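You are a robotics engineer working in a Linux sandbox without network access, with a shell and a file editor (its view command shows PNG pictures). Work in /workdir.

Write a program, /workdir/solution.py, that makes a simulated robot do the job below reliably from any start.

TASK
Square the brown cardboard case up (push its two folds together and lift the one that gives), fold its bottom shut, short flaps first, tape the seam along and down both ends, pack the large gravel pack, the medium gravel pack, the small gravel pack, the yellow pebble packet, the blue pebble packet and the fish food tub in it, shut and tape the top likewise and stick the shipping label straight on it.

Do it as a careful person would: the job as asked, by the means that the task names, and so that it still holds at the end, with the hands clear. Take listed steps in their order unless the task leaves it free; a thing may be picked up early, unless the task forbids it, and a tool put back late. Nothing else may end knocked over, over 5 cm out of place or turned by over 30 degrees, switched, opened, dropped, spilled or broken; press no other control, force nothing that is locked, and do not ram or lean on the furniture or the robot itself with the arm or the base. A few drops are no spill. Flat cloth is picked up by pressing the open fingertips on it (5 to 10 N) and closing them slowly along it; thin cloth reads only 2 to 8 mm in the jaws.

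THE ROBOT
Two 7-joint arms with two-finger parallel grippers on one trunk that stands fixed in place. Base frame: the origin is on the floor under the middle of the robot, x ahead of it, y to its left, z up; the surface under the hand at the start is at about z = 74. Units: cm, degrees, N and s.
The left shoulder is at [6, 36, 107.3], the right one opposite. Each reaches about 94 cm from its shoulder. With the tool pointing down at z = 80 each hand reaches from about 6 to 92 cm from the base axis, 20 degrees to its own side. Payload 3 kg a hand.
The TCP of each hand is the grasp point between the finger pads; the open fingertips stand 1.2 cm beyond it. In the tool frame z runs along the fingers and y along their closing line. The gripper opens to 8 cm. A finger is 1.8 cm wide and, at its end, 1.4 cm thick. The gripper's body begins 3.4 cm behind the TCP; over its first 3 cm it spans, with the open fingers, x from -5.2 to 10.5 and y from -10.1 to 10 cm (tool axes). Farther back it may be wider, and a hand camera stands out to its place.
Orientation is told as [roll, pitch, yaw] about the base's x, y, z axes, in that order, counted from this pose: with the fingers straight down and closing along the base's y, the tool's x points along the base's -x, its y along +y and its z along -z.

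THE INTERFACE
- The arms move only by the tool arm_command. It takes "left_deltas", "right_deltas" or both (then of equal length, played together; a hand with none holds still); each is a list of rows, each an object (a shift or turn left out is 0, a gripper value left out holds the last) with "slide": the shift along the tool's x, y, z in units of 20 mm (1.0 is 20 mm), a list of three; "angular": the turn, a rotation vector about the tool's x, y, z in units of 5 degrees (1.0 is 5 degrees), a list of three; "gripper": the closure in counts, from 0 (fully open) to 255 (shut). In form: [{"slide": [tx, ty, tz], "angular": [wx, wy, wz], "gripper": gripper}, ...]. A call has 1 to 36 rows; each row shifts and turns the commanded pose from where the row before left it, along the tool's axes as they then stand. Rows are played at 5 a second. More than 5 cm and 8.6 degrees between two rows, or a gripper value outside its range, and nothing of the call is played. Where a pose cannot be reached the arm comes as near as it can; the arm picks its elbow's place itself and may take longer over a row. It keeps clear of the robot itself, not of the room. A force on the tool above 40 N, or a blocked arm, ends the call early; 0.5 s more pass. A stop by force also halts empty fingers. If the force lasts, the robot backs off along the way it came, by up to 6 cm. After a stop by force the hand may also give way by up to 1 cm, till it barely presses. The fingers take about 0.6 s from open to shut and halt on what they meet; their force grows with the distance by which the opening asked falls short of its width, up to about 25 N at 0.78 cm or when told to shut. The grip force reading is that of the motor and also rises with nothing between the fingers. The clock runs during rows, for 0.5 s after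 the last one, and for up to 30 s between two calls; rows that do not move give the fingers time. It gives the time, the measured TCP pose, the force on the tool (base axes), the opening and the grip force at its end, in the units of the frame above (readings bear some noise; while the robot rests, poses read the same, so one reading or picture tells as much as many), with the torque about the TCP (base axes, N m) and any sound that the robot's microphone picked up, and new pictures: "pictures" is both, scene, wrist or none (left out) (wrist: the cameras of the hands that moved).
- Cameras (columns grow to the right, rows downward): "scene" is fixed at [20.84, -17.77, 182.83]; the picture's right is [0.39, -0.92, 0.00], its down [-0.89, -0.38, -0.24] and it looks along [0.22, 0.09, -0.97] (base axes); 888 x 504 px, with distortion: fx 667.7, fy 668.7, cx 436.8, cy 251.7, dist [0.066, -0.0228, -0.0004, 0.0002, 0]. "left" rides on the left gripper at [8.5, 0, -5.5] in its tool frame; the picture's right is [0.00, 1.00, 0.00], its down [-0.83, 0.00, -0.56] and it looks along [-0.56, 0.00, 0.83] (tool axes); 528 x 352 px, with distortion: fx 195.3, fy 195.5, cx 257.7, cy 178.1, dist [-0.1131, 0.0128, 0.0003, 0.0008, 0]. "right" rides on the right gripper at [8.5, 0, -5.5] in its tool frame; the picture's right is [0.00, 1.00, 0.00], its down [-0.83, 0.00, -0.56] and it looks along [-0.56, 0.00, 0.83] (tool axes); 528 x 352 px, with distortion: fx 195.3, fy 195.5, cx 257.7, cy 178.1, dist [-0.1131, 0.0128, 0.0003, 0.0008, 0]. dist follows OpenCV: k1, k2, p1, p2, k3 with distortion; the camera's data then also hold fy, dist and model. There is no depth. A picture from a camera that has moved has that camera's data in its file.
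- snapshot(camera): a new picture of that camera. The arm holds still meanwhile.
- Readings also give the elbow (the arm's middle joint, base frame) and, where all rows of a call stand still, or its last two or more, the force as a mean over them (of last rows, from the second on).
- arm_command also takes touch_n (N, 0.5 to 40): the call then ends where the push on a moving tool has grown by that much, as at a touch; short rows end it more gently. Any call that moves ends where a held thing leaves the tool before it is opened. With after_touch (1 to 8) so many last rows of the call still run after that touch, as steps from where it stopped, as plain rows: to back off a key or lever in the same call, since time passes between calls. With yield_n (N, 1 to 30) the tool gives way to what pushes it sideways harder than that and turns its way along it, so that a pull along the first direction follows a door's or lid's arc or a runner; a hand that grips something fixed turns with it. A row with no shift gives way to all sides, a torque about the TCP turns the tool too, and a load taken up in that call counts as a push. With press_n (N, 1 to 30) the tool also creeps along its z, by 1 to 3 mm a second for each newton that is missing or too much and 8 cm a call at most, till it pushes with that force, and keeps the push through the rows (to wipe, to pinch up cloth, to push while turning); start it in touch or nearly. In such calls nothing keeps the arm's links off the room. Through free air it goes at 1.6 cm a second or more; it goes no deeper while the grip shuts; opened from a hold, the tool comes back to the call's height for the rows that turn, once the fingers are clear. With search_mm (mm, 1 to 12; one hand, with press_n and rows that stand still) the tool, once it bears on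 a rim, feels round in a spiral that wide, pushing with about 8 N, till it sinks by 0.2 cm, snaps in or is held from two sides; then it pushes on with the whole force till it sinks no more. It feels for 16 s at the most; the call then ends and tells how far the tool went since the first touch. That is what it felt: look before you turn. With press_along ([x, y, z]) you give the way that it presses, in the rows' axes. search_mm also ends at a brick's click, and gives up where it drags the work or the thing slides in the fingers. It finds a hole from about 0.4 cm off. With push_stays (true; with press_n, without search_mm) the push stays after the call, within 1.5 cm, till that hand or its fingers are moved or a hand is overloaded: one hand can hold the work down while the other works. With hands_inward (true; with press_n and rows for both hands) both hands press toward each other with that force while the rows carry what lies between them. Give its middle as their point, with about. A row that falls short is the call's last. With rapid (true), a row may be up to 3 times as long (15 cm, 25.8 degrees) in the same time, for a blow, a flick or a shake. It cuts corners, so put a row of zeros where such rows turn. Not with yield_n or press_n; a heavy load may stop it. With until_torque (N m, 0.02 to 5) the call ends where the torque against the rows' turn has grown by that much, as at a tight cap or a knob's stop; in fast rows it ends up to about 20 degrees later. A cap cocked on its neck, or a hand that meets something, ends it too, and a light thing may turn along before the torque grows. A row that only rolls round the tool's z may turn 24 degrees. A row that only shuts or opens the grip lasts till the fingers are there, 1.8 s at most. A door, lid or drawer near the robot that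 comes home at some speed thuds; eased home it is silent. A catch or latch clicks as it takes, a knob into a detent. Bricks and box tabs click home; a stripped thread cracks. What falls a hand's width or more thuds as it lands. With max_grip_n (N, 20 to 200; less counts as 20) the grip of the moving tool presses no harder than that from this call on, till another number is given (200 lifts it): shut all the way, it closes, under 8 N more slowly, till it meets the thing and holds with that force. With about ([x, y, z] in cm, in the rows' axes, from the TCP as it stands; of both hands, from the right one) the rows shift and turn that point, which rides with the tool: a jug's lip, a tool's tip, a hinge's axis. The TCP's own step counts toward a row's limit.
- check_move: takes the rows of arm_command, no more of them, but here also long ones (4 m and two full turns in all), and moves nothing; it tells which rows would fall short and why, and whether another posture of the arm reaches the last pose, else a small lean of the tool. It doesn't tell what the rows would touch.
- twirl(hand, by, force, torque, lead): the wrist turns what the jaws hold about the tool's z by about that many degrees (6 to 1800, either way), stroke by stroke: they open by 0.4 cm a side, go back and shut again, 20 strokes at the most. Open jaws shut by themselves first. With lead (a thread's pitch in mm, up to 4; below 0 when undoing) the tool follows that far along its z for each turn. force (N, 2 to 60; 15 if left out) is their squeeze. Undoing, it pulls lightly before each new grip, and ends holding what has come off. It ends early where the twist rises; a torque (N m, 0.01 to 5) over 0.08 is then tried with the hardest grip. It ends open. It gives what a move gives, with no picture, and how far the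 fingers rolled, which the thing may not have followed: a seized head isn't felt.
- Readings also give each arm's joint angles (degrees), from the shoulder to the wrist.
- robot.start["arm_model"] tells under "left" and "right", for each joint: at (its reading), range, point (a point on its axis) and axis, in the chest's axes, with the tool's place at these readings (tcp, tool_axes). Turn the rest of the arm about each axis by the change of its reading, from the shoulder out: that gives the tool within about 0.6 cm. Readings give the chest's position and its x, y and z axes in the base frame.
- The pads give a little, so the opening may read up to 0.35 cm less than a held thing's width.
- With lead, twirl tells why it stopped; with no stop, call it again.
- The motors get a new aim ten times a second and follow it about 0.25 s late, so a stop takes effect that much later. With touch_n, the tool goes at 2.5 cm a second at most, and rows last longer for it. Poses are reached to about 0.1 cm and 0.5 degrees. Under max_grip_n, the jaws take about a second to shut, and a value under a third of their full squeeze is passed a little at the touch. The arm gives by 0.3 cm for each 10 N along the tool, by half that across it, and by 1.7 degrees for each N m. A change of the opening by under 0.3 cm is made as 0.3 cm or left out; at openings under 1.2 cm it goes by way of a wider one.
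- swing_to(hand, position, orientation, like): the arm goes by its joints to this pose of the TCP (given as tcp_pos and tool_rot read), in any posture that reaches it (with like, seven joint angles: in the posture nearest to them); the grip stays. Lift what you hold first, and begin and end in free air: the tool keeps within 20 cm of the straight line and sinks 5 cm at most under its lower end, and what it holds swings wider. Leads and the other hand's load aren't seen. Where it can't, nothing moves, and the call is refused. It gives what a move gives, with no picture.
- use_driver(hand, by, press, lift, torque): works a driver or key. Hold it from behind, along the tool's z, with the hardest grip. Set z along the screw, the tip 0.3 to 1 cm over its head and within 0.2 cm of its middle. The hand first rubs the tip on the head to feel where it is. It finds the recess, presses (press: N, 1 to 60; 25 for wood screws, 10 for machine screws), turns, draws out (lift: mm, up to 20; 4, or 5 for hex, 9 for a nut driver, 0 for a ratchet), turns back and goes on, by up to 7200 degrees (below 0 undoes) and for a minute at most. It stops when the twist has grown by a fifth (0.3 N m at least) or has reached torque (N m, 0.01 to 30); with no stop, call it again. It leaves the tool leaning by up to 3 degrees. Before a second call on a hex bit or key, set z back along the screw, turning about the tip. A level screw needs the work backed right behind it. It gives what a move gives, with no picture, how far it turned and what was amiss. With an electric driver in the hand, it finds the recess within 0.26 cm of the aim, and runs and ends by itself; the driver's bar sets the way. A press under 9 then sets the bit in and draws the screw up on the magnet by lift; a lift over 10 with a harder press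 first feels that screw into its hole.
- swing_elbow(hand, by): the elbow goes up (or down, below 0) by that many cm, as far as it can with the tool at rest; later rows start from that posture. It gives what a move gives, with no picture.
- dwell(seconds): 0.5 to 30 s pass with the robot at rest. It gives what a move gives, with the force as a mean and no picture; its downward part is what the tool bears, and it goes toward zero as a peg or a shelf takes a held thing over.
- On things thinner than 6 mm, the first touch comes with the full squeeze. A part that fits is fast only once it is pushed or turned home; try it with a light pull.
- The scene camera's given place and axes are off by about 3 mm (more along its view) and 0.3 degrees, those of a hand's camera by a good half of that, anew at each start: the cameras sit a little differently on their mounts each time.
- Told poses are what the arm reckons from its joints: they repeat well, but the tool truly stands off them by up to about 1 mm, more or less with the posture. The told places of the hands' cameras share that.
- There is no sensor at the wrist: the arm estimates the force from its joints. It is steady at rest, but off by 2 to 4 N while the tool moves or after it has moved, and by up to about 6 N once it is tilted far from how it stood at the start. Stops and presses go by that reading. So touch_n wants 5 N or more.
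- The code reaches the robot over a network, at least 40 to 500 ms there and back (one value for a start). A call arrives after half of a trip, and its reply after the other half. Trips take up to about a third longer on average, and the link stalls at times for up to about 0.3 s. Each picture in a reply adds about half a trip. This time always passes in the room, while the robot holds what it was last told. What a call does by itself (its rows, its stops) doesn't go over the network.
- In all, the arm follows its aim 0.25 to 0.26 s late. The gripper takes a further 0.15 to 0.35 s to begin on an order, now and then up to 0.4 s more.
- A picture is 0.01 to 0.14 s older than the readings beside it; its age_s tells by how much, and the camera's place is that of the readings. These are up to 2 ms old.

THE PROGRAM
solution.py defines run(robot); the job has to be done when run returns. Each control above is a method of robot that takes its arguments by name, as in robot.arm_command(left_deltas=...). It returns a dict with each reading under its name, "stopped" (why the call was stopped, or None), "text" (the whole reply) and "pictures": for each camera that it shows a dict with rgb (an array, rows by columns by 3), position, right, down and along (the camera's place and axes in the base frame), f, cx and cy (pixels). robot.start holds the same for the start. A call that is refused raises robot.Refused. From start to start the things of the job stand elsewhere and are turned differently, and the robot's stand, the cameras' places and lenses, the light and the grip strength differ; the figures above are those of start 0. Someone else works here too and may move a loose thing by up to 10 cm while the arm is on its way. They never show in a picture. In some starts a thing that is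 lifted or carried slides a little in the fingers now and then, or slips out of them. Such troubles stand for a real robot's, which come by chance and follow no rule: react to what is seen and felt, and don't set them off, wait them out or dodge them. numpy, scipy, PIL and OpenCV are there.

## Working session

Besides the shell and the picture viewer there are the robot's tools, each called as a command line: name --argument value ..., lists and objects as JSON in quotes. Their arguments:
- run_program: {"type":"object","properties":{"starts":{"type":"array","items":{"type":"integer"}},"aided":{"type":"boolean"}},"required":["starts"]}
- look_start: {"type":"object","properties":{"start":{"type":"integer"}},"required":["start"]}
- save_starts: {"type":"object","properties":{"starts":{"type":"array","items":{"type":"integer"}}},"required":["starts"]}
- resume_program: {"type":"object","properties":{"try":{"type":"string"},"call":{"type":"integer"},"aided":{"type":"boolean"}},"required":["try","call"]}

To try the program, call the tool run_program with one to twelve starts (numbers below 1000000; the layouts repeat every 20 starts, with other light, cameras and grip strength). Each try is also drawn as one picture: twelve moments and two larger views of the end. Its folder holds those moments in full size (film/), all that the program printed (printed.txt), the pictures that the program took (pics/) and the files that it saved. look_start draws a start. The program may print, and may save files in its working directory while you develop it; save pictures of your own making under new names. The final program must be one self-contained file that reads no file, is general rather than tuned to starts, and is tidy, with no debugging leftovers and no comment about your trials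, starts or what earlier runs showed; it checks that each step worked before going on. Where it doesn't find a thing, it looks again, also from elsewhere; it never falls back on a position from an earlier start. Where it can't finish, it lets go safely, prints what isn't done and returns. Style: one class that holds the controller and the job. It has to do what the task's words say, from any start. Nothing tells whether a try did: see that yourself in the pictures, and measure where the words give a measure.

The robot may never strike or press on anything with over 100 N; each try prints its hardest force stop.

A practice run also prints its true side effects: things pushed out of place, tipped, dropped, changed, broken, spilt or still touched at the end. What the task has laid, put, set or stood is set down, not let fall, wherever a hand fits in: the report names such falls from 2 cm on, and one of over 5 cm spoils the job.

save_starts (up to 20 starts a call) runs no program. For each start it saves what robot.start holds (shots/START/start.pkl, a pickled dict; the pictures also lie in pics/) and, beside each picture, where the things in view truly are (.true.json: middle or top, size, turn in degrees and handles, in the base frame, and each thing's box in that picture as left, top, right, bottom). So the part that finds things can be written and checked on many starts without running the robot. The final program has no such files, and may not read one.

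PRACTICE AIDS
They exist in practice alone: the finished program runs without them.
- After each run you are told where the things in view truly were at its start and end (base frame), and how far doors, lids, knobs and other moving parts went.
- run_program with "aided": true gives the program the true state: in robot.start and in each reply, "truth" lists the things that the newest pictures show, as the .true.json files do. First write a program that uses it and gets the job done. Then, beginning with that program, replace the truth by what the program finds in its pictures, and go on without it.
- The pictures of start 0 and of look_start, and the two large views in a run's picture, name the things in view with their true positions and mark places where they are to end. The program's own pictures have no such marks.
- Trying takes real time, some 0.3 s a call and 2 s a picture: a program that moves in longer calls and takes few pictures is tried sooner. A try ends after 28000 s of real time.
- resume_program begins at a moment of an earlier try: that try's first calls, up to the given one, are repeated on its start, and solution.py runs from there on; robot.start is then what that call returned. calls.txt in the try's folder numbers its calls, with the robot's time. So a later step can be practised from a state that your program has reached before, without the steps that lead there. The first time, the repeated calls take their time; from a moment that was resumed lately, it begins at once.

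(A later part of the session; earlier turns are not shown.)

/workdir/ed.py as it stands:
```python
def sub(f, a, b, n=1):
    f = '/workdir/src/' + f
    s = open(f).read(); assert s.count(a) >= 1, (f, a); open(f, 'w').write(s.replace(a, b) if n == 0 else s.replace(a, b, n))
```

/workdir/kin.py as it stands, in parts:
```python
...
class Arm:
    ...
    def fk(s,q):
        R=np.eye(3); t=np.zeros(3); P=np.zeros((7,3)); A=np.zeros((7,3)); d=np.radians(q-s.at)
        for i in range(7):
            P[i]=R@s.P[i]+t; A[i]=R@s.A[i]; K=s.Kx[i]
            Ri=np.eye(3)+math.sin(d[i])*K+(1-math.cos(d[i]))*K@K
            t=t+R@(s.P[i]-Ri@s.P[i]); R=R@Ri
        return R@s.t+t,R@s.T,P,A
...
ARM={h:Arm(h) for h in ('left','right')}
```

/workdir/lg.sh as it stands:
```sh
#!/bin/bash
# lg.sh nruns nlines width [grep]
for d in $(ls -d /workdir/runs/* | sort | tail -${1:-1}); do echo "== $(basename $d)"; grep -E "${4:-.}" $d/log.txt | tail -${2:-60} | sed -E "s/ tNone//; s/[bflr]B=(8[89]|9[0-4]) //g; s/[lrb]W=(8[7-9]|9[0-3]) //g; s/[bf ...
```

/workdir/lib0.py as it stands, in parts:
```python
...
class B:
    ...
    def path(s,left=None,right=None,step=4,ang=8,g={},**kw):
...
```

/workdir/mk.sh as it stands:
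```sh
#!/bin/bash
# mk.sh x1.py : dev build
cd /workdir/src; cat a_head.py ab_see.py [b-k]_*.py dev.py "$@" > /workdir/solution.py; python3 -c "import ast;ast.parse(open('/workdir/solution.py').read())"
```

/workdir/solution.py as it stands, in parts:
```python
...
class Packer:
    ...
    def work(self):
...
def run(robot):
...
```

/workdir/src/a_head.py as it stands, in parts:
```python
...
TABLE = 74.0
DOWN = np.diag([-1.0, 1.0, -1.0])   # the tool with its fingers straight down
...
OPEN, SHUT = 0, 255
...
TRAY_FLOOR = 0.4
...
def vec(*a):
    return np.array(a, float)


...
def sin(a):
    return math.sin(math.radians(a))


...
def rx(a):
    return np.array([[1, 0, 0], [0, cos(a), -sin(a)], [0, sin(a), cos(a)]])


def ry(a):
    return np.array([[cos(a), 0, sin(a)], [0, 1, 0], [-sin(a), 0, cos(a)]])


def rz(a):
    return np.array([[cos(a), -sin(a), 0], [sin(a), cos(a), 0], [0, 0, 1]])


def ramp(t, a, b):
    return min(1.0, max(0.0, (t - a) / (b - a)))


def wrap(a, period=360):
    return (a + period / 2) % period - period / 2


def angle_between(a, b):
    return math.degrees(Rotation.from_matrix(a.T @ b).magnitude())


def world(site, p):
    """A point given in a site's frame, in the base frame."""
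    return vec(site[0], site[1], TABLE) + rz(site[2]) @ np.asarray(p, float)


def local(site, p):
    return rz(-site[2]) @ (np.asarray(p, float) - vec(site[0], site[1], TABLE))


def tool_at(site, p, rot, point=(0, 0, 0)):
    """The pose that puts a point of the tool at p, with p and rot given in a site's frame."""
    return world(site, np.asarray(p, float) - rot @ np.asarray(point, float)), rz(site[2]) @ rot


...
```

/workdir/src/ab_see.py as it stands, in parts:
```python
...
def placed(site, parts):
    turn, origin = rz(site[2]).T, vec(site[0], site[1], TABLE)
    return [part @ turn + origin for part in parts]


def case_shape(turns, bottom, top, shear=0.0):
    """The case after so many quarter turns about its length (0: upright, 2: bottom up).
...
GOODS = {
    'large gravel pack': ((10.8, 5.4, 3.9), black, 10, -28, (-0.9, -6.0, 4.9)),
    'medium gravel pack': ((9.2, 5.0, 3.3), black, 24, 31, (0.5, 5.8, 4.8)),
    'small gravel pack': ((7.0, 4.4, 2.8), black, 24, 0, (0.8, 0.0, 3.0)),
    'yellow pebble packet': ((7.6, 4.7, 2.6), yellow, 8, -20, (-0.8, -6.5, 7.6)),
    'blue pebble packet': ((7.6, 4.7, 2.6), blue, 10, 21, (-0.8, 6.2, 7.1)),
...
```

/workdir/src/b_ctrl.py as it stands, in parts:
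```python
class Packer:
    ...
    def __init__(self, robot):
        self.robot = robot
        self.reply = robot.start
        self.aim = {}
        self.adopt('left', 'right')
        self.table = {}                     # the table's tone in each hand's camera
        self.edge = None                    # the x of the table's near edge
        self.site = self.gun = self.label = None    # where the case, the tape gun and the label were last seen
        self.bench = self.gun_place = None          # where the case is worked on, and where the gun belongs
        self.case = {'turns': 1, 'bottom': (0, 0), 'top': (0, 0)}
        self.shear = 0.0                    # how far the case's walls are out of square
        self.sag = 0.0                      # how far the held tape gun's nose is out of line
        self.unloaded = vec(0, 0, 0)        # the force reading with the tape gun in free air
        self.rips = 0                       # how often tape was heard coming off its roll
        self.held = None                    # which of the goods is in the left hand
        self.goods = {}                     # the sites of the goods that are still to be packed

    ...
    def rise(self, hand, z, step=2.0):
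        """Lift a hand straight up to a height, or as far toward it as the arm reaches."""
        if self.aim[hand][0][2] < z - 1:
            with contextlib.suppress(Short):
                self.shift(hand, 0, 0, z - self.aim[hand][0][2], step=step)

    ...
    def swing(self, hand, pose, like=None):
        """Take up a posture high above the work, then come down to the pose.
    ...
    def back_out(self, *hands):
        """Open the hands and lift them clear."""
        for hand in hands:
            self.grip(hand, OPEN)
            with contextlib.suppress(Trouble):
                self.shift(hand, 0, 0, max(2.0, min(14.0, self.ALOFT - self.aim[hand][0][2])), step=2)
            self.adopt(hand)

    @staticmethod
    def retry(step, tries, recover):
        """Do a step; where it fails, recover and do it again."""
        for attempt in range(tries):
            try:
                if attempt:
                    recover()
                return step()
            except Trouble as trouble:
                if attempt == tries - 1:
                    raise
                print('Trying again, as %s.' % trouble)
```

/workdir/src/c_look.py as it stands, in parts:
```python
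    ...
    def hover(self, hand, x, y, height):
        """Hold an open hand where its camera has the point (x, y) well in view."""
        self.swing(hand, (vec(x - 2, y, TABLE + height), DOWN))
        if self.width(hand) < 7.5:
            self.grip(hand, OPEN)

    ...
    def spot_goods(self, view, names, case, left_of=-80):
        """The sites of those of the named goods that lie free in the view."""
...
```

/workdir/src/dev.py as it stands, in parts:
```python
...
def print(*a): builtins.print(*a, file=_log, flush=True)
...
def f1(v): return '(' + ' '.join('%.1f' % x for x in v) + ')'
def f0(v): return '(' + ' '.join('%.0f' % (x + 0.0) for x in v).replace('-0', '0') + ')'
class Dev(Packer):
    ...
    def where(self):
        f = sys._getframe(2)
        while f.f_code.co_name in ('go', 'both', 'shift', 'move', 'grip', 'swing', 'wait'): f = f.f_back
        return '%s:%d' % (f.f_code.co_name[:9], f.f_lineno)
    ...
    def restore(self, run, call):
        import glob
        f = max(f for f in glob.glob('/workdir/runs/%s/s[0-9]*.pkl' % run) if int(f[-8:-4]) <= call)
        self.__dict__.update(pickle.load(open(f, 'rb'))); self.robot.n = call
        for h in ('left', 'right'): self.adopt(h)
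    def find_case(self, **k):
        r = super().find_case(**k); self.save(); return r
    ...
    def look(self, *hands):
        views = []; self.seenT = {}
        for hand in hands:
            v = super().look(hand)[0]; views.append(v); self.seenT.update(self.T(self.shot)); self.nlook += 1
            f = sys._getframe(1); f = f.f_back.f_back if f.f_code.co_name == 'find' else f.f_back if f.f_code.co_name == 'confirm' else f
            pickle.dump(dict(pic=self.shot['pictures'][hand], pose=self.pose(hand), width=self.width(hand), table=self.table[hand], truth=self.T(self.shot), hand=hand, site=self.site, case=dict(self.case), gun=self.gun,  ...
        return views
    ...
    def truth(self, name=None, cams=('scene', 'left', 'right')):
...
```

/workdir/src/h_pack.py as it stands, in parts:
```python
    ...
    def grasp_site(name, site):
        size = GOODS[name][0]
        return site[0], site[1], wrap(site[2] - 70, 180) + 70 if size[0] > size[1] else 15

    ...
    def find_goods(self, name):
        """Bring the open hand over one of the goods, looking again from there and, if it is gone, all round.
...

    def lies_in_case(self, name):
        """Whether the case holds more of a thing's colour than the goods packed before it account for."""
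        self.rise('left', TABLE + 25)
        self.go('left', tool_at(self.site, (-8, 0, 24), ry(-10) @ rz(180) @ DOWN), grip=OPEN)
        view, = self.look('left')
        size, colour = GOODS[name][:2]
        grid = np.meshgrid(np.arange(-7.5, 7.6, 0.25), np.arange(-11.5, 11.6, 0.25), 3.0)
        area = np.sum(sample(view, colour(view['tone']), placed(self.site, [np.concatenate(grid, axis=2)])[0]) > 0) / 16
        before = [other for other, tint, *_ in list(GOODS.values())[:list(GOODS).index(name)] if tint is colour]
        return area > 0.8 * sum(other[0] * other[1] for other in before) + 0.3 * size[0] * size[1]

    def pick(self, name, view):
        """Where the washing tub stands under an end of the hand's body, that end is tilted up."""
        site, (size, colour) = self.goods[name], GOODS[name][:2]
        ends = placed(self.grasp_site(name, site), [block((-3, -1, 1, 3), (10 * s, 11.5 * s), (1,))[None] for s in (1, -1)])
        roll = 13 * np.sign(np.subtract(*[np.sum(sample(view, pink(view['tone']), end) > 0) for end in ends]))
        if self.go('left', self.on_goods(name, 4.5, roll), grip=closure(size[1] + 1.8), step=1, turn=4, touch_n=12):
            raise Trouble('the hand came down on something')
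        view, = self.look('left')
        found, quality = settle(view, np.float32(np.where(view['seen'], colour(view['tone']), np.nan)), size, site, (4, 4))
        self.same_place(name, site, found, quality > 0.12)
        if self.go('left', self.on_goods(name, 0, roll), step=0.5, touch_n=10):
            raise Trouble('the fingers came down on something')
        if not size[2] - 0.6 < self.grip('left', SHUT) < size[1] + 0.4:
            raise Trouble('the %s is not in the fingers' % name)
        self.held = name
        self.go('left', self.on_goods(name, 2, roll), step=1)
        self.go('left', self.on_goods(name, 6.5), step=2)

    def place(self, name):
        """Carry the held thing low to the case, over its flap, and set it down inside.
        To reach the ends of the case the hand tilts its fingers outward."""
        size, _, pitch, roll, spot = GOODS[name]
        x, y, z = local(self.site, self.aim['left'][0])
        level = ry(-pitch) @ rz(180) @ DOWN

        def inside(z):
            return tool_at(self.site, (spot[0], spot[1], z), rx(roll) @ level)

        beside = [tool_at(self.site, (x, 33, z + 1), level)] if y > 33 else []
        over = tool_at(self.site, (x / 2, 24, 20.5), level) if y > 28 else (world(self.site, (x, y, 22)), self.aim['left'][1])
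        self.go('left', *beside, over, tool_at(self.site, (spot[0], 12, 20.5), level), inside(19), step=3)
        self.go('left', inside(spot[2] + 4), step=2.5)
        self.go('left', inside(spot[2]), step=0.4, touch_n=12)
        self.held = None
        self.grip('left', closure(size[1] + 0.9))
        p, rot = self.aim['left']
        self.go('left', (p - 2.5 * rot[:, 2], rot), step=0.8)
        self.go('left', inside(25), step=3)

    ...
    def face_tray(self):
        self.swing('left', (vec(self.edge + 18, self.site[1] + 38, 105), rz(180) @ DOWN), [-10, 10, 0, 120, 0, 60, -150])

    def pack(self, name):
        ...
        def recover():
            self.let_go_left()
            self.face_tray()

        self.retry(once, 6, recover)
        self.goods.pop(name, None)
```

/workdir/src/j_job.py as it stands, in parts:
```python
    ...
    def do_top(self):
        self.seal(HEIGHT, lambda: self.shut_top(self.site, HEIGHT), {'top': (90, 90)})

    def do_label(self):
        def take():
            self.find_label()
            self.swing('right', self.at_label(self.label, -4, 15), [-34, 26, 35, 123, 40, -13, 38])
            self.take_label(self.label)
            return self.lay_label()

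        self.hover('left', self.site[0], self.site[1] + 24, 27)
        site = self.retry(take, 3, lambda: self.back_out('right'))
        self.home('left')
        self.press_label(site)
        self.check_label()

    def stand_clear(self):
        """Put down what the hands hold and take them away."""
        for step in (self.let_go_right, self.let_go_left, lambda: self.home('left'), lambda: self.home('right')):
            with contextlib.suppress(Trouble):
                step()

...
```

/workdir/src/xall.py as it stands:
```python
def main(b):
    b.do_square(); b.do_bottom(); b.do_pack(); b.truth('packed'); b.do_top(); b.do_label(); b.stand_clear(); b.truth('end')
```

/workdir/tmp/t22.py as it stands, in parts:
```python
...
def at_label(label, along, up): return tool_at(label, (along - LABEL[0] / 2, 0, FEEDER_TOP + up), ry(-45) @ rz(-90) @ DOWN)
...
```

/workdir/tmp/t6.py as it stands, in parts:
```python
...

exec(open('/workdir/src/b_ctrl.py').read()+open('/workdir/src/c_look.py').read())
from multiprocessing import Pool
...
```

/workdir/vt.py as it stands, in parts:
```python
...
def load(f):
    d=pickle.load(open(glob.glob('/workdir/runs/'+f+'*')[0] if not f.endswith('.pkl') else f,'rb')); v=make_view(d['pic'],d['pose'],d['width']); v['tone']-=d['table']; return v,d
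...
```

```bash
cd /workdir; cat > tmp/e1.py <<'E'
from ed import sub
sub('j_job.py', """            self.swing('right', self.at_label(self.label, -4, 15), [-34, 26, 35, 123, 40, -13, 38])
""", """            self.swing('right', self.at_label(self.label, -4, 15), next(postures))
""")
sub('j_job.py', """        self.hover('left', self.site[0], self.site[1] + 24, 27)
        site =""", """        postures = [[85, 53, -100, 146, 110, 45, 0], [-34, 26, 35, 123, 40, -13, 38]]   # for a near and a far feeder
        postures = itertools.cycle(postures if self.label[0] < 68 else postures[::-1])
        self.hover('left', self.site[0], self.site[1] + 24, 27)
        site =""")
E
python3 -c "exec(open('tmp/e1.py').read())"
cat > src/x18.py <<'E'
def main(b):
    b.restore('107_start1', 300); print(b.site, b.goods, b.reply['left_joint angles'], b.reply['left_elbow'])
    go = b.go
    def slow(hand, *poses, **k):
        if 'touch_n' in k: return go(hand, *poses, **k)
        rows = b.rows({hand: list(poses)}, k.get('step', 4), 8, {hand: k.get('grip')})[hand]
        for i in range(0, len(rows), 3):
            b.reply = b.robot.arm_command(left_deltas=rows[i:i + 3]); print(b.where(), f1(b.reply['left_tcp_pos']), f0(b.reply['left_joint angles']), f0(b.reply['left_elbow']))
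    b.go = slow
    n = 'blue pebble packet'; v = b.find_goods(n); b.pick(n, v)
    size, _, pitch, roll, spot = GOODS[n]; x, y, z = local(b.site, b.aim['left'][0]); level = ry(-pitch) @ rz(180) @ DOWN
    print(x, y, z)
    b.go('left', tool_at(b.site, (x, 33, z + 1), level), step=3)
E
./mk.sh x18.py
```

```text
(no output)
```

resume_program --try "107_start1" --call 300 --aided true

```text
start 1: the program ran to its end; ended at 733 s after 17 calls; force stops 0; side effects: bead packet is still touched; picture: runs/109_start1/film.png
truly, at the start (base frame, cm): brown cardboard case middle [44.6, -13.7, 74.1], turned -95.0 degrees; large gravel pack middle [47.1, 15.1, 76.3], turned 4.0 degrees; brown cardboard case inside top [40.1, -13.3, 82.3], turned -95.0 degrees; medium gravel pack middle [46.2, 23.3, 76.0], turned 7.0 degrees; small gravel pack middle [45.3, 31.6, 75.8], turned 10.0 degrees; yellow pebble packet middle [36.4, 14.0, 75.7], turned 8.0 degrees; blue pebble packet middle [35.5, 22.2, 75.7], turned 3.0 degrees; fish food tub middle [34.7, 30.5, 76.3], turned 6.0 degrees; shipping label middle [63.6, -49.3, 81.5], turned -88.0 degrees; order tray middle [41.7, 22.9, 74.6], turned 6.0 degrees; teal t-shirt middle [71.1, 27.9, 77.4], its own corners (two of the hem, then the upper outer ends) [[72.3, 24.7, 75.2], [73.0, 27.3, 74.5], [79.8, 33.8, 74.5], [61.2, 25.2, 74.6]], the middle of its top edge [69.5, 32.3, 74.6], 21% lying open; pink washing tub middle [71.0, 27.8, 77.5], turned 0.0 degrees; brown cardboard case back top flap middle [52.2, -30.4, 75.0], turned to 0.0 degrees (shut 90.0, open 0.0); cardboard case leaflet middle [81.2, -11.6, 87.3], turned -82.0 degrees; brown cardboard case right top flap middle [51.5, -34.3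, 74.4], turned to -0.0 degrees (shut 90.0, open 0.0); brown cardboard case front top flap middle [53.6, -14.4, 74.1], turned to 0.0 degrees (shut 90.0, open 0.0)
truly, at the end (base frame, cm): brown cardboard case middle [53.9, -25.9, 79.1], turned -89.0 degrees; large gravel pack middle [45.4, -34.3, 76.6], turned -2.0 degrees; brown cardboard case inside top [45.8, -26.0, 74.7], turned -89.0 degrees; medium gravel pack middle [46.2, -18.9, 76.3], turned -2.0 degrees; small gravel pack middle [47.2, -26.4, 75.7], turned -2.0 degrees; yellow pebble packet middle [45.5, -33.3, 79.8], turned -1.0 degrees; blue pebble packet middle [35.4, 6.8, 83.2], turned -2.0 degrees; fish food tub middle [34.7, 30.5, 76.3], turned 6.0 degrees; shipping label middle [63.6, -49.3, 81.5], turned -88.0 degrees; order tray middle [41.7, 22.9, 74.6], turned 6.0 degrees; brown cardboard case left top flap middle [45.6, -10.5, 86.0], turned to -56.9 degrees (shut 90.0, open 0.0); brown cardboard case left wall middle [45.6, -13.9, 79.1], turned to 89.6 degrees (shut 90.0, open 0.0); brown cardboard case left bottom flap middle [45.7, -18.0, 74.5], turned to 90.0 degrees (shut 90.0, open 0.0); brown cardboard case back top flap middle [34.2, -26.2, 86.3], turned to -57.3 degrees (shut 90.0, open 0.0); brown cardboard case back wall middle [37.6, -26.2, 79.1], turned to 90.4 degrees (shut 90.0, open 0.0); brown cardboard case back bottom flap middle [41.7, -26.1, 74.1], turned to 90.0 degrees (shut 90.0, open 0.0)
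truly, parts that move: brown cardboard case back top flap turns from 90 (shut) to 0 (open) degrees: 0 at the start, -98.2 to 0.8 on the way, -57.3 at the end; brown cardboard case right top flap turns from 90 (shut) to 0 (open) degrees: -0 at the start, -98 to -0 on the way, -57.2 at the end; brown cardboard case front top flap turns from 90 (shut) to 0 (open) degrees: 0 at the start, -96 to 0.8 on the way, -55.9 at the end; brown cardboard case back wall turns from 90 (shut) to 0 (open) degrees: 178 at the start, 45.9 to 178 on the way, 90.4 at the end; brown cardboard case left top flap turns from 90 (shut) to 0 (open) degrees: 0 at the start, -97.6 to 0 on the way, -56.9 at the end; brown cardboard case right bottom flap turns from 90 (shut) to 0 (open) degrees: -0 at the start, -0 to 152.9 on the way, 90 at the end; brown cardboard case right wall turns from 90 (shut) to 0 (open) degrees: 2 at the start, 2 to 134.1 on the way, 89.6 at the end; brown cardboard case left wall turns from 90 (shut) to 0 (open) degrees: 2 at the start, 2 to 91.7 on the way, 89.6 at the end
```

```bash
cd /workdir; ./lg.sh 1 50 200
```

```text
== 109_start1
[ 46.23 -26.34  -0.73] {'blue pebble packet': array([35.49, 21.91,  3.62]), 'fish food tub': array([34.8 , 30.37, 97.52])} [30.1, 46.0, 40.5, 79.9, -34.3, 44.2, -102.6] [26.8, 17.81, 124.69]
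find_good:1152 (43.8 -24.1 98.9) (16 34 47 101 -30 40 -104) (26 24 130)
find_good:1152 (42.2 -15.5 98.8) (1 23 56 117 -22 38 -110) (23 29 135)
find_good:1152 (40.6 -6.8 98.8) (-21 9 71 131 -3 38 -126) (16 31 138)
find_good:1152 (39.0 1.8 98.8) (-19 -16 63 140 29 47 -154) (4 27 139)
find_good:1152 (37.5 10.4 98.7) (-14 -27 51 149 34 55 -164) (-2 28 138)
find_good:1152 (35.9 19.1 98.7) (-15 -35 43 156 31 62 -173) (-5 27 137)
find_good:1152 (35.4 21.9 93.4) (-17 -29 45 162 31 52 -175) (-2 28 138)
find_good:1152 (35.4 21.8 90.8) (-18 -24 47 163 30 46 -175) (1 28 138)
pick:1194 (35.2 22.3 78.7) (-116 -15 140 171 -24 -12 -127) (17 26 136)
pick:1195 (35.2 22.3 83.2) (-37 -5 61 174 -18 0 -133) (11 31 139)
-11.483567698500766 48.63978808179234 9.356283359900232
main:1593 (35.1 14.5 83.7) (-60 -4 96 167 -20 5 -122) (12 29 139)
main:1593 (35.1 6.8 84.2) (-77 -9 126 158 -1 10 -130) (10 25 138)
confirm  blue 0.1/0.53
```

```bash
cd /workdir; cat > tmp/t22.py <<'E'
import sys; sys.path.insert(0,'/workdir')
from vt import *
from kin import ARM
import json,glob
A=ARM['left']
p,R,P,Ax=A.fk(np.array([-37,-5,61,174,-18,0,-133.])); print(np.round((P-p)@R,1)); print(np.round(P,1))
W=((P-p)@R)[5]
S=P[1]
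for s in range(20):
    T={}
    for f in glob.glob('/workdir/shots/%d/**/*.true.json'%s,recursive=True):
        d=json.load(open(f))
        for t in (d if isinstance(d,list) else d.get('things',[])): T[t['name']]=t
    out=[]
    for n,(size,_,pitch,roll,spot) in GOODS.items():
        if n not in T: out.append('-'); continue
        c=T[n]['centre']; yaw=wrap(T[n]['yaw']-70,180)+70 if size[0]>size[1] else 15
        p,R=tool_at((c[0],c[1],yaw),(0,0,3+6.5),ry(-pitch)@rz(180)@DOWN)
        out.append('%s(%.0f %.0f %.0f)d%.0f'%(n[0],c[0],c[1],yaw,np.linalg.norm(p+R@W-S)))
    print(s,*out)
E
python3 tmp/t22.py
```

```text
[[-23.3 -16.  -28.5]
 [-23.3 -16.  -28.5]
 [-20.4 -14.4 -60. ]
 [-13.2 -10.4 -59.1]
 [ -6.   -6.4 -20.7]
 [ -6.   -6.4 -20.7]
 [ -0.    0.  -10. ]]
[[  6.   36.  107.3]
 [  6.   36.  107.3]
 [  3.8  34.3 138.8]
 [ 11.3  31.  139.1]
 [ 25.1  28.  102.5]
 [ 25.1  28.  102.5]
 [ 33.3  22.1  92.9]]
0 l(38 2 88)d50 m(46 2 91)d59 s(54 2 94)d65 y(38 13 92)d41 b(46 13 87)d47 f(54 13 15)d41
1 l(47 15 4)d35 m(46 23 7)d28 s(45 32 10)d26 y(36 14 8)d27 b(36 22 3)d22 f(35 30 15)d17
2 l(58 32 89)d47 m(49 32 92)d42 s(41 32 95)d36 y(58 21 93)d52 b(50 21 88)d44 f(41 21 15)d26
3 l(38 21 0)d25 m(39 12 3)d27 s(39 4 6)d33 y(49 21 4)d35 b(49 13 -1)d38 f(50 5 15)d42
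4 l(42 14 85)d43 m(50 13 88)d53 s(58 13 91)d60 y(42 24 89)d36 b(51 24 84)d43 f(59 23 15)d42
5 l(45 8 89)d50 m(54 8 92)d59 s(62 8 95)d66 y(45 19 93)d43 b(54 19 88)d49 f(62 19 15)d46
6 l(63 15 2)d50 m(63 23 5)d44 s(62 31 8)d42 y(53 14 6)d41 b(52 22 1)d37 f(51 31 15)d33
7 l(36 12 89)d41 m(45 13 92)d50 s(53 13 95)d57 y(36 23 94)d33 b(44 23 89)d39 f(53 24 15)d36
8 l(51 24 84)d43 m(60 24 87)d54 s(68 23 90)d62 y(52 35 88)d41 b(60 34 83)d48 f(68 34 15)d50
9 l(53 12 88)d52 m(61 12 91)d62 s(69 12 94)d70 y(53 23 92)d47 b(61 23 87)d53 f(69 23 15)d52
10 l(38 12 88)d42 m(46 12 91)d51 s(54 12 94)d58 y(38 23 92)d34 b(46 23 87)d40 f(54 23 15)d38
11 l(35 21 88)d34 m(43 21 91)d43 s(52 21 94)d51 y(35 31 92)d27 b(43 31 87)d34 f(52 31 15)d34
12 l(31 15 88)d36 m(39 15 91)d45 s(48 15 94)d51 y(31 26 92)d27 b(39 26 87)d33 f(48 26 15)d31
13 l(41 15 84)d41 m(49 14 87)d51 s(57 14 90)d58 y(41 26 88)d35 b(50 25 83)d41 f(58 24 15)d41
14 l(31 13 87)d37 m(40 13 90)d46 s(48 13 93)d52 y(32 24 91)d29 b(40 24 86)d34 f(48 24 15)d31
15 l(33 2 88)d48 m(41 2 91)d56 s(49 2 94)d62 y(33 13 92)d39 b(41 13 87)d43 f(49 13 15)d37
16 l(43 14 89)d44 m(51 14 92)d54 s(59 14 95)d61 y(43 25 93)d37 b(51 25 88)d44 f(59 25 15)d42
17 l(33 12 88)d39 m(41 12 91)d48 s(49 12 94)d54 y(33 23 92)d31 b(41 23 87)d36 f(49 23 15)d33
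18 l(33 12 88)d39 m(41 12 91)d48 s(49 12 94)d54 y(33 23 92)d31 b(41 23 87)d36 f(49 23 15)d33
19 l(33 12 88)d39 m(41 12 91)d48 s(49 12 94)d54 y(33 23 92)d31 b(41 23 87)d36 f(49 23 15)d33
```

```bash
cd /workdir; cat > tmp/e1.py <<'E'
from ed import sub
s=open('src/h_pack.py').read()
a=s.index("    @staticmethod\n    def grasp_site"); b=s.index("    def lies_in_case")
s=s[:a]+'''    @staticmethod
    def grasp_yaw(name, site):
        """Which way the hand faces to take one of the goods. Near the shoulder it is turned round,
        so that it leans outward and the arm need not fold up."""
        size, _, pitch = GOODS[name][:3]
        yaw = wrap(site[2] - 70, 180) + 70 if size[0] > size[1] else 15
        room = [np.linalg.norm(world((*site[:2], way), (-21 * sin(pitch), 0, 0))[:2] - (6, 36)) for way in (yaw, yaw + 180)]
        return yaw + 180 if room[0] < min(33, room[1] - 3) else yaw

    def on_goods(self, name, above=0.0, roll=0.0):
        """The grasp of one of the goods: by its sides, near its top and clear of the tray's rim.
        Higher up the hand always leans outward."""
        size, _, pitch = GOODS[name][:3]
        pitch = 5 if roll else pitch
        z = max(TRAY_FLOOR + size[2] - 0.5 - abs(roll) / 40, 2.7 + 0.9 * sin(pitch))
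        if self.grasp[2] < 160:
            pitch -= (pitch + 8) * ramp(above, 6.5, 14)
        return tool_at(self.grasp, (0, 0, z + above), rx(roll) @ ry(-pitch) @ rz(180) @ DOWN)

    def carry(self, *poses, **options):
        """Lead the left hand on. If it has to turn round first, it does so the way that its wrist can."""
        p, rot = self.aim['left']
        if angle_between(rot, poses[0][1]) > 130:
            halfway = min((rz(a) @ rot for a in (90, -90)), key=lambda r: angle_between(r, rz(-90) @ DOWN))
            poses = ((p + poses[0][0]) / 2, halfway), *poses
        self.go('left', *poses, **options)

    def find_goods(self, name):
        """Bring the open hand over one of the goods, looking again from there and, if it is gone, all round.
        Returns the last view, or None if the thing is nowhere on the table."""
        case = placed(self.site, case_shape(**self.case))
        rest, size = list(GOODS)[list(GOODS).index(name):], GOODS[name][0]
        lookouts = [(self.edge + 16, y) for y in (18, 0, -16)]
        for _ in range(8):
            before = self.goods.get(name)
            if before is not None:
                yaw = self.grasp_yaw(name, before)
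                self.grasp = *before[:2], yaw
                self.carry(self.on_goods(name, 22), self.on_goods(name, 14), grip=OPEN, step=3)
            elif lookouts:
                self.rise('left', TABLE + 34)
                self.carry((vec(*lookouts.pop(0), TABLE + 34), ry(-15) @ rz(180) @ DOWN), grip=OPEN)
            else:
                break
            view, = self.look('left')
            site = self.spot_goods(view, rest, case).get(name)
            if site is None:
                self.goods.pop(name, None)
                continue
            self.goods[name] = site
            if before is not None and np.linalg.norm(site[:2] - before[:2]) < 2.5:
                self.grasp = *site[:2], yaw + wrap(site[2] - yaw, 180) * (size[0] > size[1])
                return view
        return None

'''+s[b:]
open('src/h_pack.py','w').write(s)
sub('h_pack.py', "self.go('left', tool_at(self.site, (-8, 0, 24)", "self.carry(tool_at(self.site, (-8, 0, 24)")
sub('h_pack.py', "placed(self.grasp_site(name, site), [block", "placed(self.grasp, [block")
sub('h_pack.py', "self.go('left', *beside, over,", "self.carry(*beside, over,")
sub('h_pack.py', """            self.rise('left', TABLE + 25)
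            self.go('left', self.on_goods(self.held, 20), self.on_goods(self.held, 4), step=3)
""", """            self.face_tray()
            self.carry(self.on_goods(self.held, 20), self.on_goods(self.held, 4), step=3)
""")
sub('b_ctrl.py', """        self.held = None                    # which of the goods is in the left hand
""", """        self.held = self.grasp = None       # which of the goods is in the left hand, and the site it was taken at
""")
E
python3 -c "exec(open('tmp/e1.py').read())"
cat > src/x18.py <<'E'
def main(b):
    b.restore('107_start1', 272); print(b.goods)
    place = b.place
    def p2(n): print(n, b.grasp, f0(b.reply['left_joint angles'])); place(n); print(f0(b.reply['left_joint angles']))
    b.place = p2
    for n in list(GOODS)[2:]: b.pack(n)
    b.find_case(); b.truth('packed'); b.do_top(); b.do_label(); b.stand_clear(); b.truth('end')
E
./mk.sh x18.py; grep -n "err.*in(" runs/107_start1/log.txt
```

```text
12:c258 large err(-0.6 0.1 0.7) in(-0.4 -7.4 2.6) t0
13:c272 medium err(-0.2 0.2 0.7) in(-0.1 7.4 2.3) t0
14:c286 small err(-0.1 0.1 0.7) in(1.0 -0.0 1.7) t0
15:c300 yellow err(-0.2 0.3 -0.5) in(-0.6 -7.0 5.8) t3
```

resume_program --try "107_start1" --call 272 --aided true

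```text
start 1: the program ran to its end; ended at 1177 s after 240 calls; force stops 0; side effects: none; picture: runs/110_start1/film.png
truly, at the start (base frame, cm): brown cardboard case middle [44.6, -13.7, 74.1], turned -95.0 degrees; large gravel pack middle [47.1, 15.1, 76.3], turned 4.0 degrees; brown cardboard case inside top [40.1, -13.3, 82.3], turned -95.0 degrees; medium gravel pack middle [46.2, 23.3, 76.0], turned 7.0 degrees; small gravel pack middle [45.3, 31.6, 75.8], turned 10.0 degrees; yellow pebble packet middle [36.4, 14.0, 75.7], turned 8.0 degrees; blue pebble packet middle [35.5, 22.2, 75.7], turned 3.0 degrees; fish food tub middle [34.7, 30.5, 76.3], turned 6.0 degrees; shipping label middle [63.6, -49.3, 81.5], turned -88.0 degrees; order tray middle [41.7, 22.9, 74.6], turned 6.0 degrees; teal t-shirt middle [71.1, 27.9, 77.4], its own corners (two of the hem, then the upper outer ends) [[72.3, 24.7, 75.2], [73.0, 27.3, 74.5], [79.8, 33.8, 74.5], [61.2, 25.2, 74.6]], the middle of its top edge [69.5, 32.3, 74.6], 21% lying open; pink washing tub middle [71.0, 27.8, 77.5], turned 0.0 degrees; brown cardboard case back top flap middle [52.2, -30.4, 75.0], turned to 0.0 degrees (shut 90.0, open 0.0); cardboard case leaflet middle [81.2, -11.6, 87.3], turned -82.0 degrees; brown cardboard case right top flap middle [51.5, -34.3, 74.4], turned to -0.0 degrees (shut 90.0, open 0.0); brown cardboard case front top flap middle [53.6, -14.4, 74.1], turned to 0.0 degrees (shut 90.0, open 0.0)
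truly, at the end (base frame, cm): brown cardboard case middle [53.8, -26.1, 79.1], turned -90.0 degrees; shipping label middle [41.4, -26.4, 84.3], turned 0.0 degrees; brown cardboard case right top flap middle [45.6, -34.2, 83.8], turned to 89.9 degrees (shut 90.0, open 0.0); brown cardboard case back top flap middle [41.6, -26.2, 84.1], turned to 90.2 degrees (shut 90.0, open 0.0); brown cardboard case right wall middle [45.6, -38.3, 79.1], turned to 89.6 degrees (shut 90.0, open 0.0); brown cardboard case front top flap middle [49.8, -26.1, 84.1], turned to 90.0 degrees (shut 90.0, open 0.0); order tray middle [41.7, 22.9, 74.6], turned 6.0 degrees; brown cardboard case back wall middle [37.5, -26.1, 79.1], turned to 90.4 degrees (shut 90.0, open 0.0)
truly, parts that move: brown cardboard case back top flap turns from 90 (shut) to 0 (open) degrees: 0 at the start, -98.2 to 90.3 on the way, 90.2 at the end; brown cardboard case right top flap turns from 90 (shut) to 0 (open) degrees: -0 at the start, -98 to 102.4 on the way, 89.9 at the end; brown cardboard case front top flap turns from 90 (shut) to 0 (open) degrees: 0 at the start, -96 to 90.5 on the way, 90 at the end; brown cardboard case back wall turns from 90 (shut) to 0 (open) degrees: 178 at the start, 45.9 to 178 on the way, 90.4 at the end; brown cardboard case left top flap turns from 90 (shut) to 0 (open) degrees: 0 at the start, -97.6 to 101.5 on the way, 89.9 at the end; brown cardboard case right bottom flap turns from 90 (shut) to 0 (open) degrees: -0 at the start, -0 to 152.9 on the way, 89.8 at the end; brown cardboard case right wall turns from 90 (shut) to 0 (open) degrees: 2 at the start, 2 to 134.1 on the way, 89.6 at the end; brown cardboard case left wall turns from 90 (shut) to 0 (open) degrees: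 2 at the start, 2 to 91.7 on the way, 89.6 at the end
```

```bash
cd /workdir; ./lg.sh 1 50 200
```

```text
== 110_start1
{'small gravel pack': array([45.13, 31.21, 11.03]), 'yellow pebble packet': array([36.27, 13.72,  5.9 ]), 'blue pebble packet': array([35.49, 21.91,  3.62]), 'fish food tub': array([34.8 , 30.37, 97.5
small gravel pack (np.float64(45.281928868853534), np.float64(31.337582910425205), np.float64(190.03538688756575)) (15 12 -10 141 10 51 7)
c287 small err(-0.0 -0.3 0.0) in(0.6 -0.1 1.7) t0
(45 36 20 85 -40 55 -98)
yellow pebble packet (np.float64(36.23065134398017), np.float64(14.251076938738224), np.float64(9.176298464050163)) (20 3 12 162 -34 11 -106)
c301 yellow err(-0.2 0.3 1.2) in(-0.5 -7.1 5.8) t3
(39 42 28 80 -22 42 -108)
blue pebble packet (np.float64(35.461022785411664), np.float64(22.03385697133267), np.float64(182.49954616078753)) (35 -2 -10 164 9 27 20)
c316 blue err(-0.0 -0.2 -0.5) in(-1.2 6.7 5.2) t1
(57 37 4 76 -22 82 -115)
fish food tub (np.float64(34.58125790296351), np.float64(30.236912694619125), np.float64(195.0)) (25 -8 -16 167 7 34 18)
c331 tub err(-0.1 -0.3 -78.9) in(0.3 0.0 5.0) t1
(55 36 6 81 -19 57 -111)
c339 case(45.9 -26.5 0.2 -0.7)  err(0.2 -0.4 -0.5) q0.61 bT=-57 fT=-56 lT=-57 rT=-57
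  truth packed t=803 bT=-57 fT=-56 lT=-57 rT=-57
c378 tape gun(45.8 -66.8 11.4) (0, 0, 2.9) err(nan nan nan) q0.55 
c446 case(45.8 -26.3 -0.8 1.4)  err(0.1 -0.2 -0.8) q0.81 bT=90 fT=90 lT=90 rT=90
Tape: 0.0 cm of the seam are bare, and it runs 7.0 and 7.0 cm down the ends.
c453 label(63.5 -49.6 0.2)  err(-0.1 -0.3 -1.8) q0.42 
c465 label seen (-0.5 -0.3 0.2) q0.40 true ('(-0.2 0.5 -0.2)', 20)
c501 case(45.8 -26.3 -0.7 1.6)  err(0.1 -0.2 -0.5) q0.81 bT=90 fT=90 lT=90 rT=90
c501 label seen (-0.3 -0.2 -0.4) q0.71 true ('(-0.2 -0.1 0.7)', 0)
Label: it lies 0 degrees off the line of the seam.
  truth end t=1176 bT=90 fT=90 rT=90 rW=90
confirm  smal 0.0/0.74 yell 0.1/0.33 blue 0.0/0.53 tub 0.2/0.67 tape 0.8/0.37 labe 0.2/0.60
```

```bash
cd /workdir; cat > fin.sh <<'E'
#!/bin/bash
# final build
cd /workdir/src; (cat a_head.py ab_see.py [b-k]_*.py; printf '\n\ndef run(robot):\n    Packer(robot).work()\n') > /workdir/solution.py; python3 -c "import ast;ast.parse(open('/workdir/solution.py').read())"; wc -l /workdir/solution.py
E
chmod +x fin.sh; ./mk.sh xall.py
```

```text
(no output)
```

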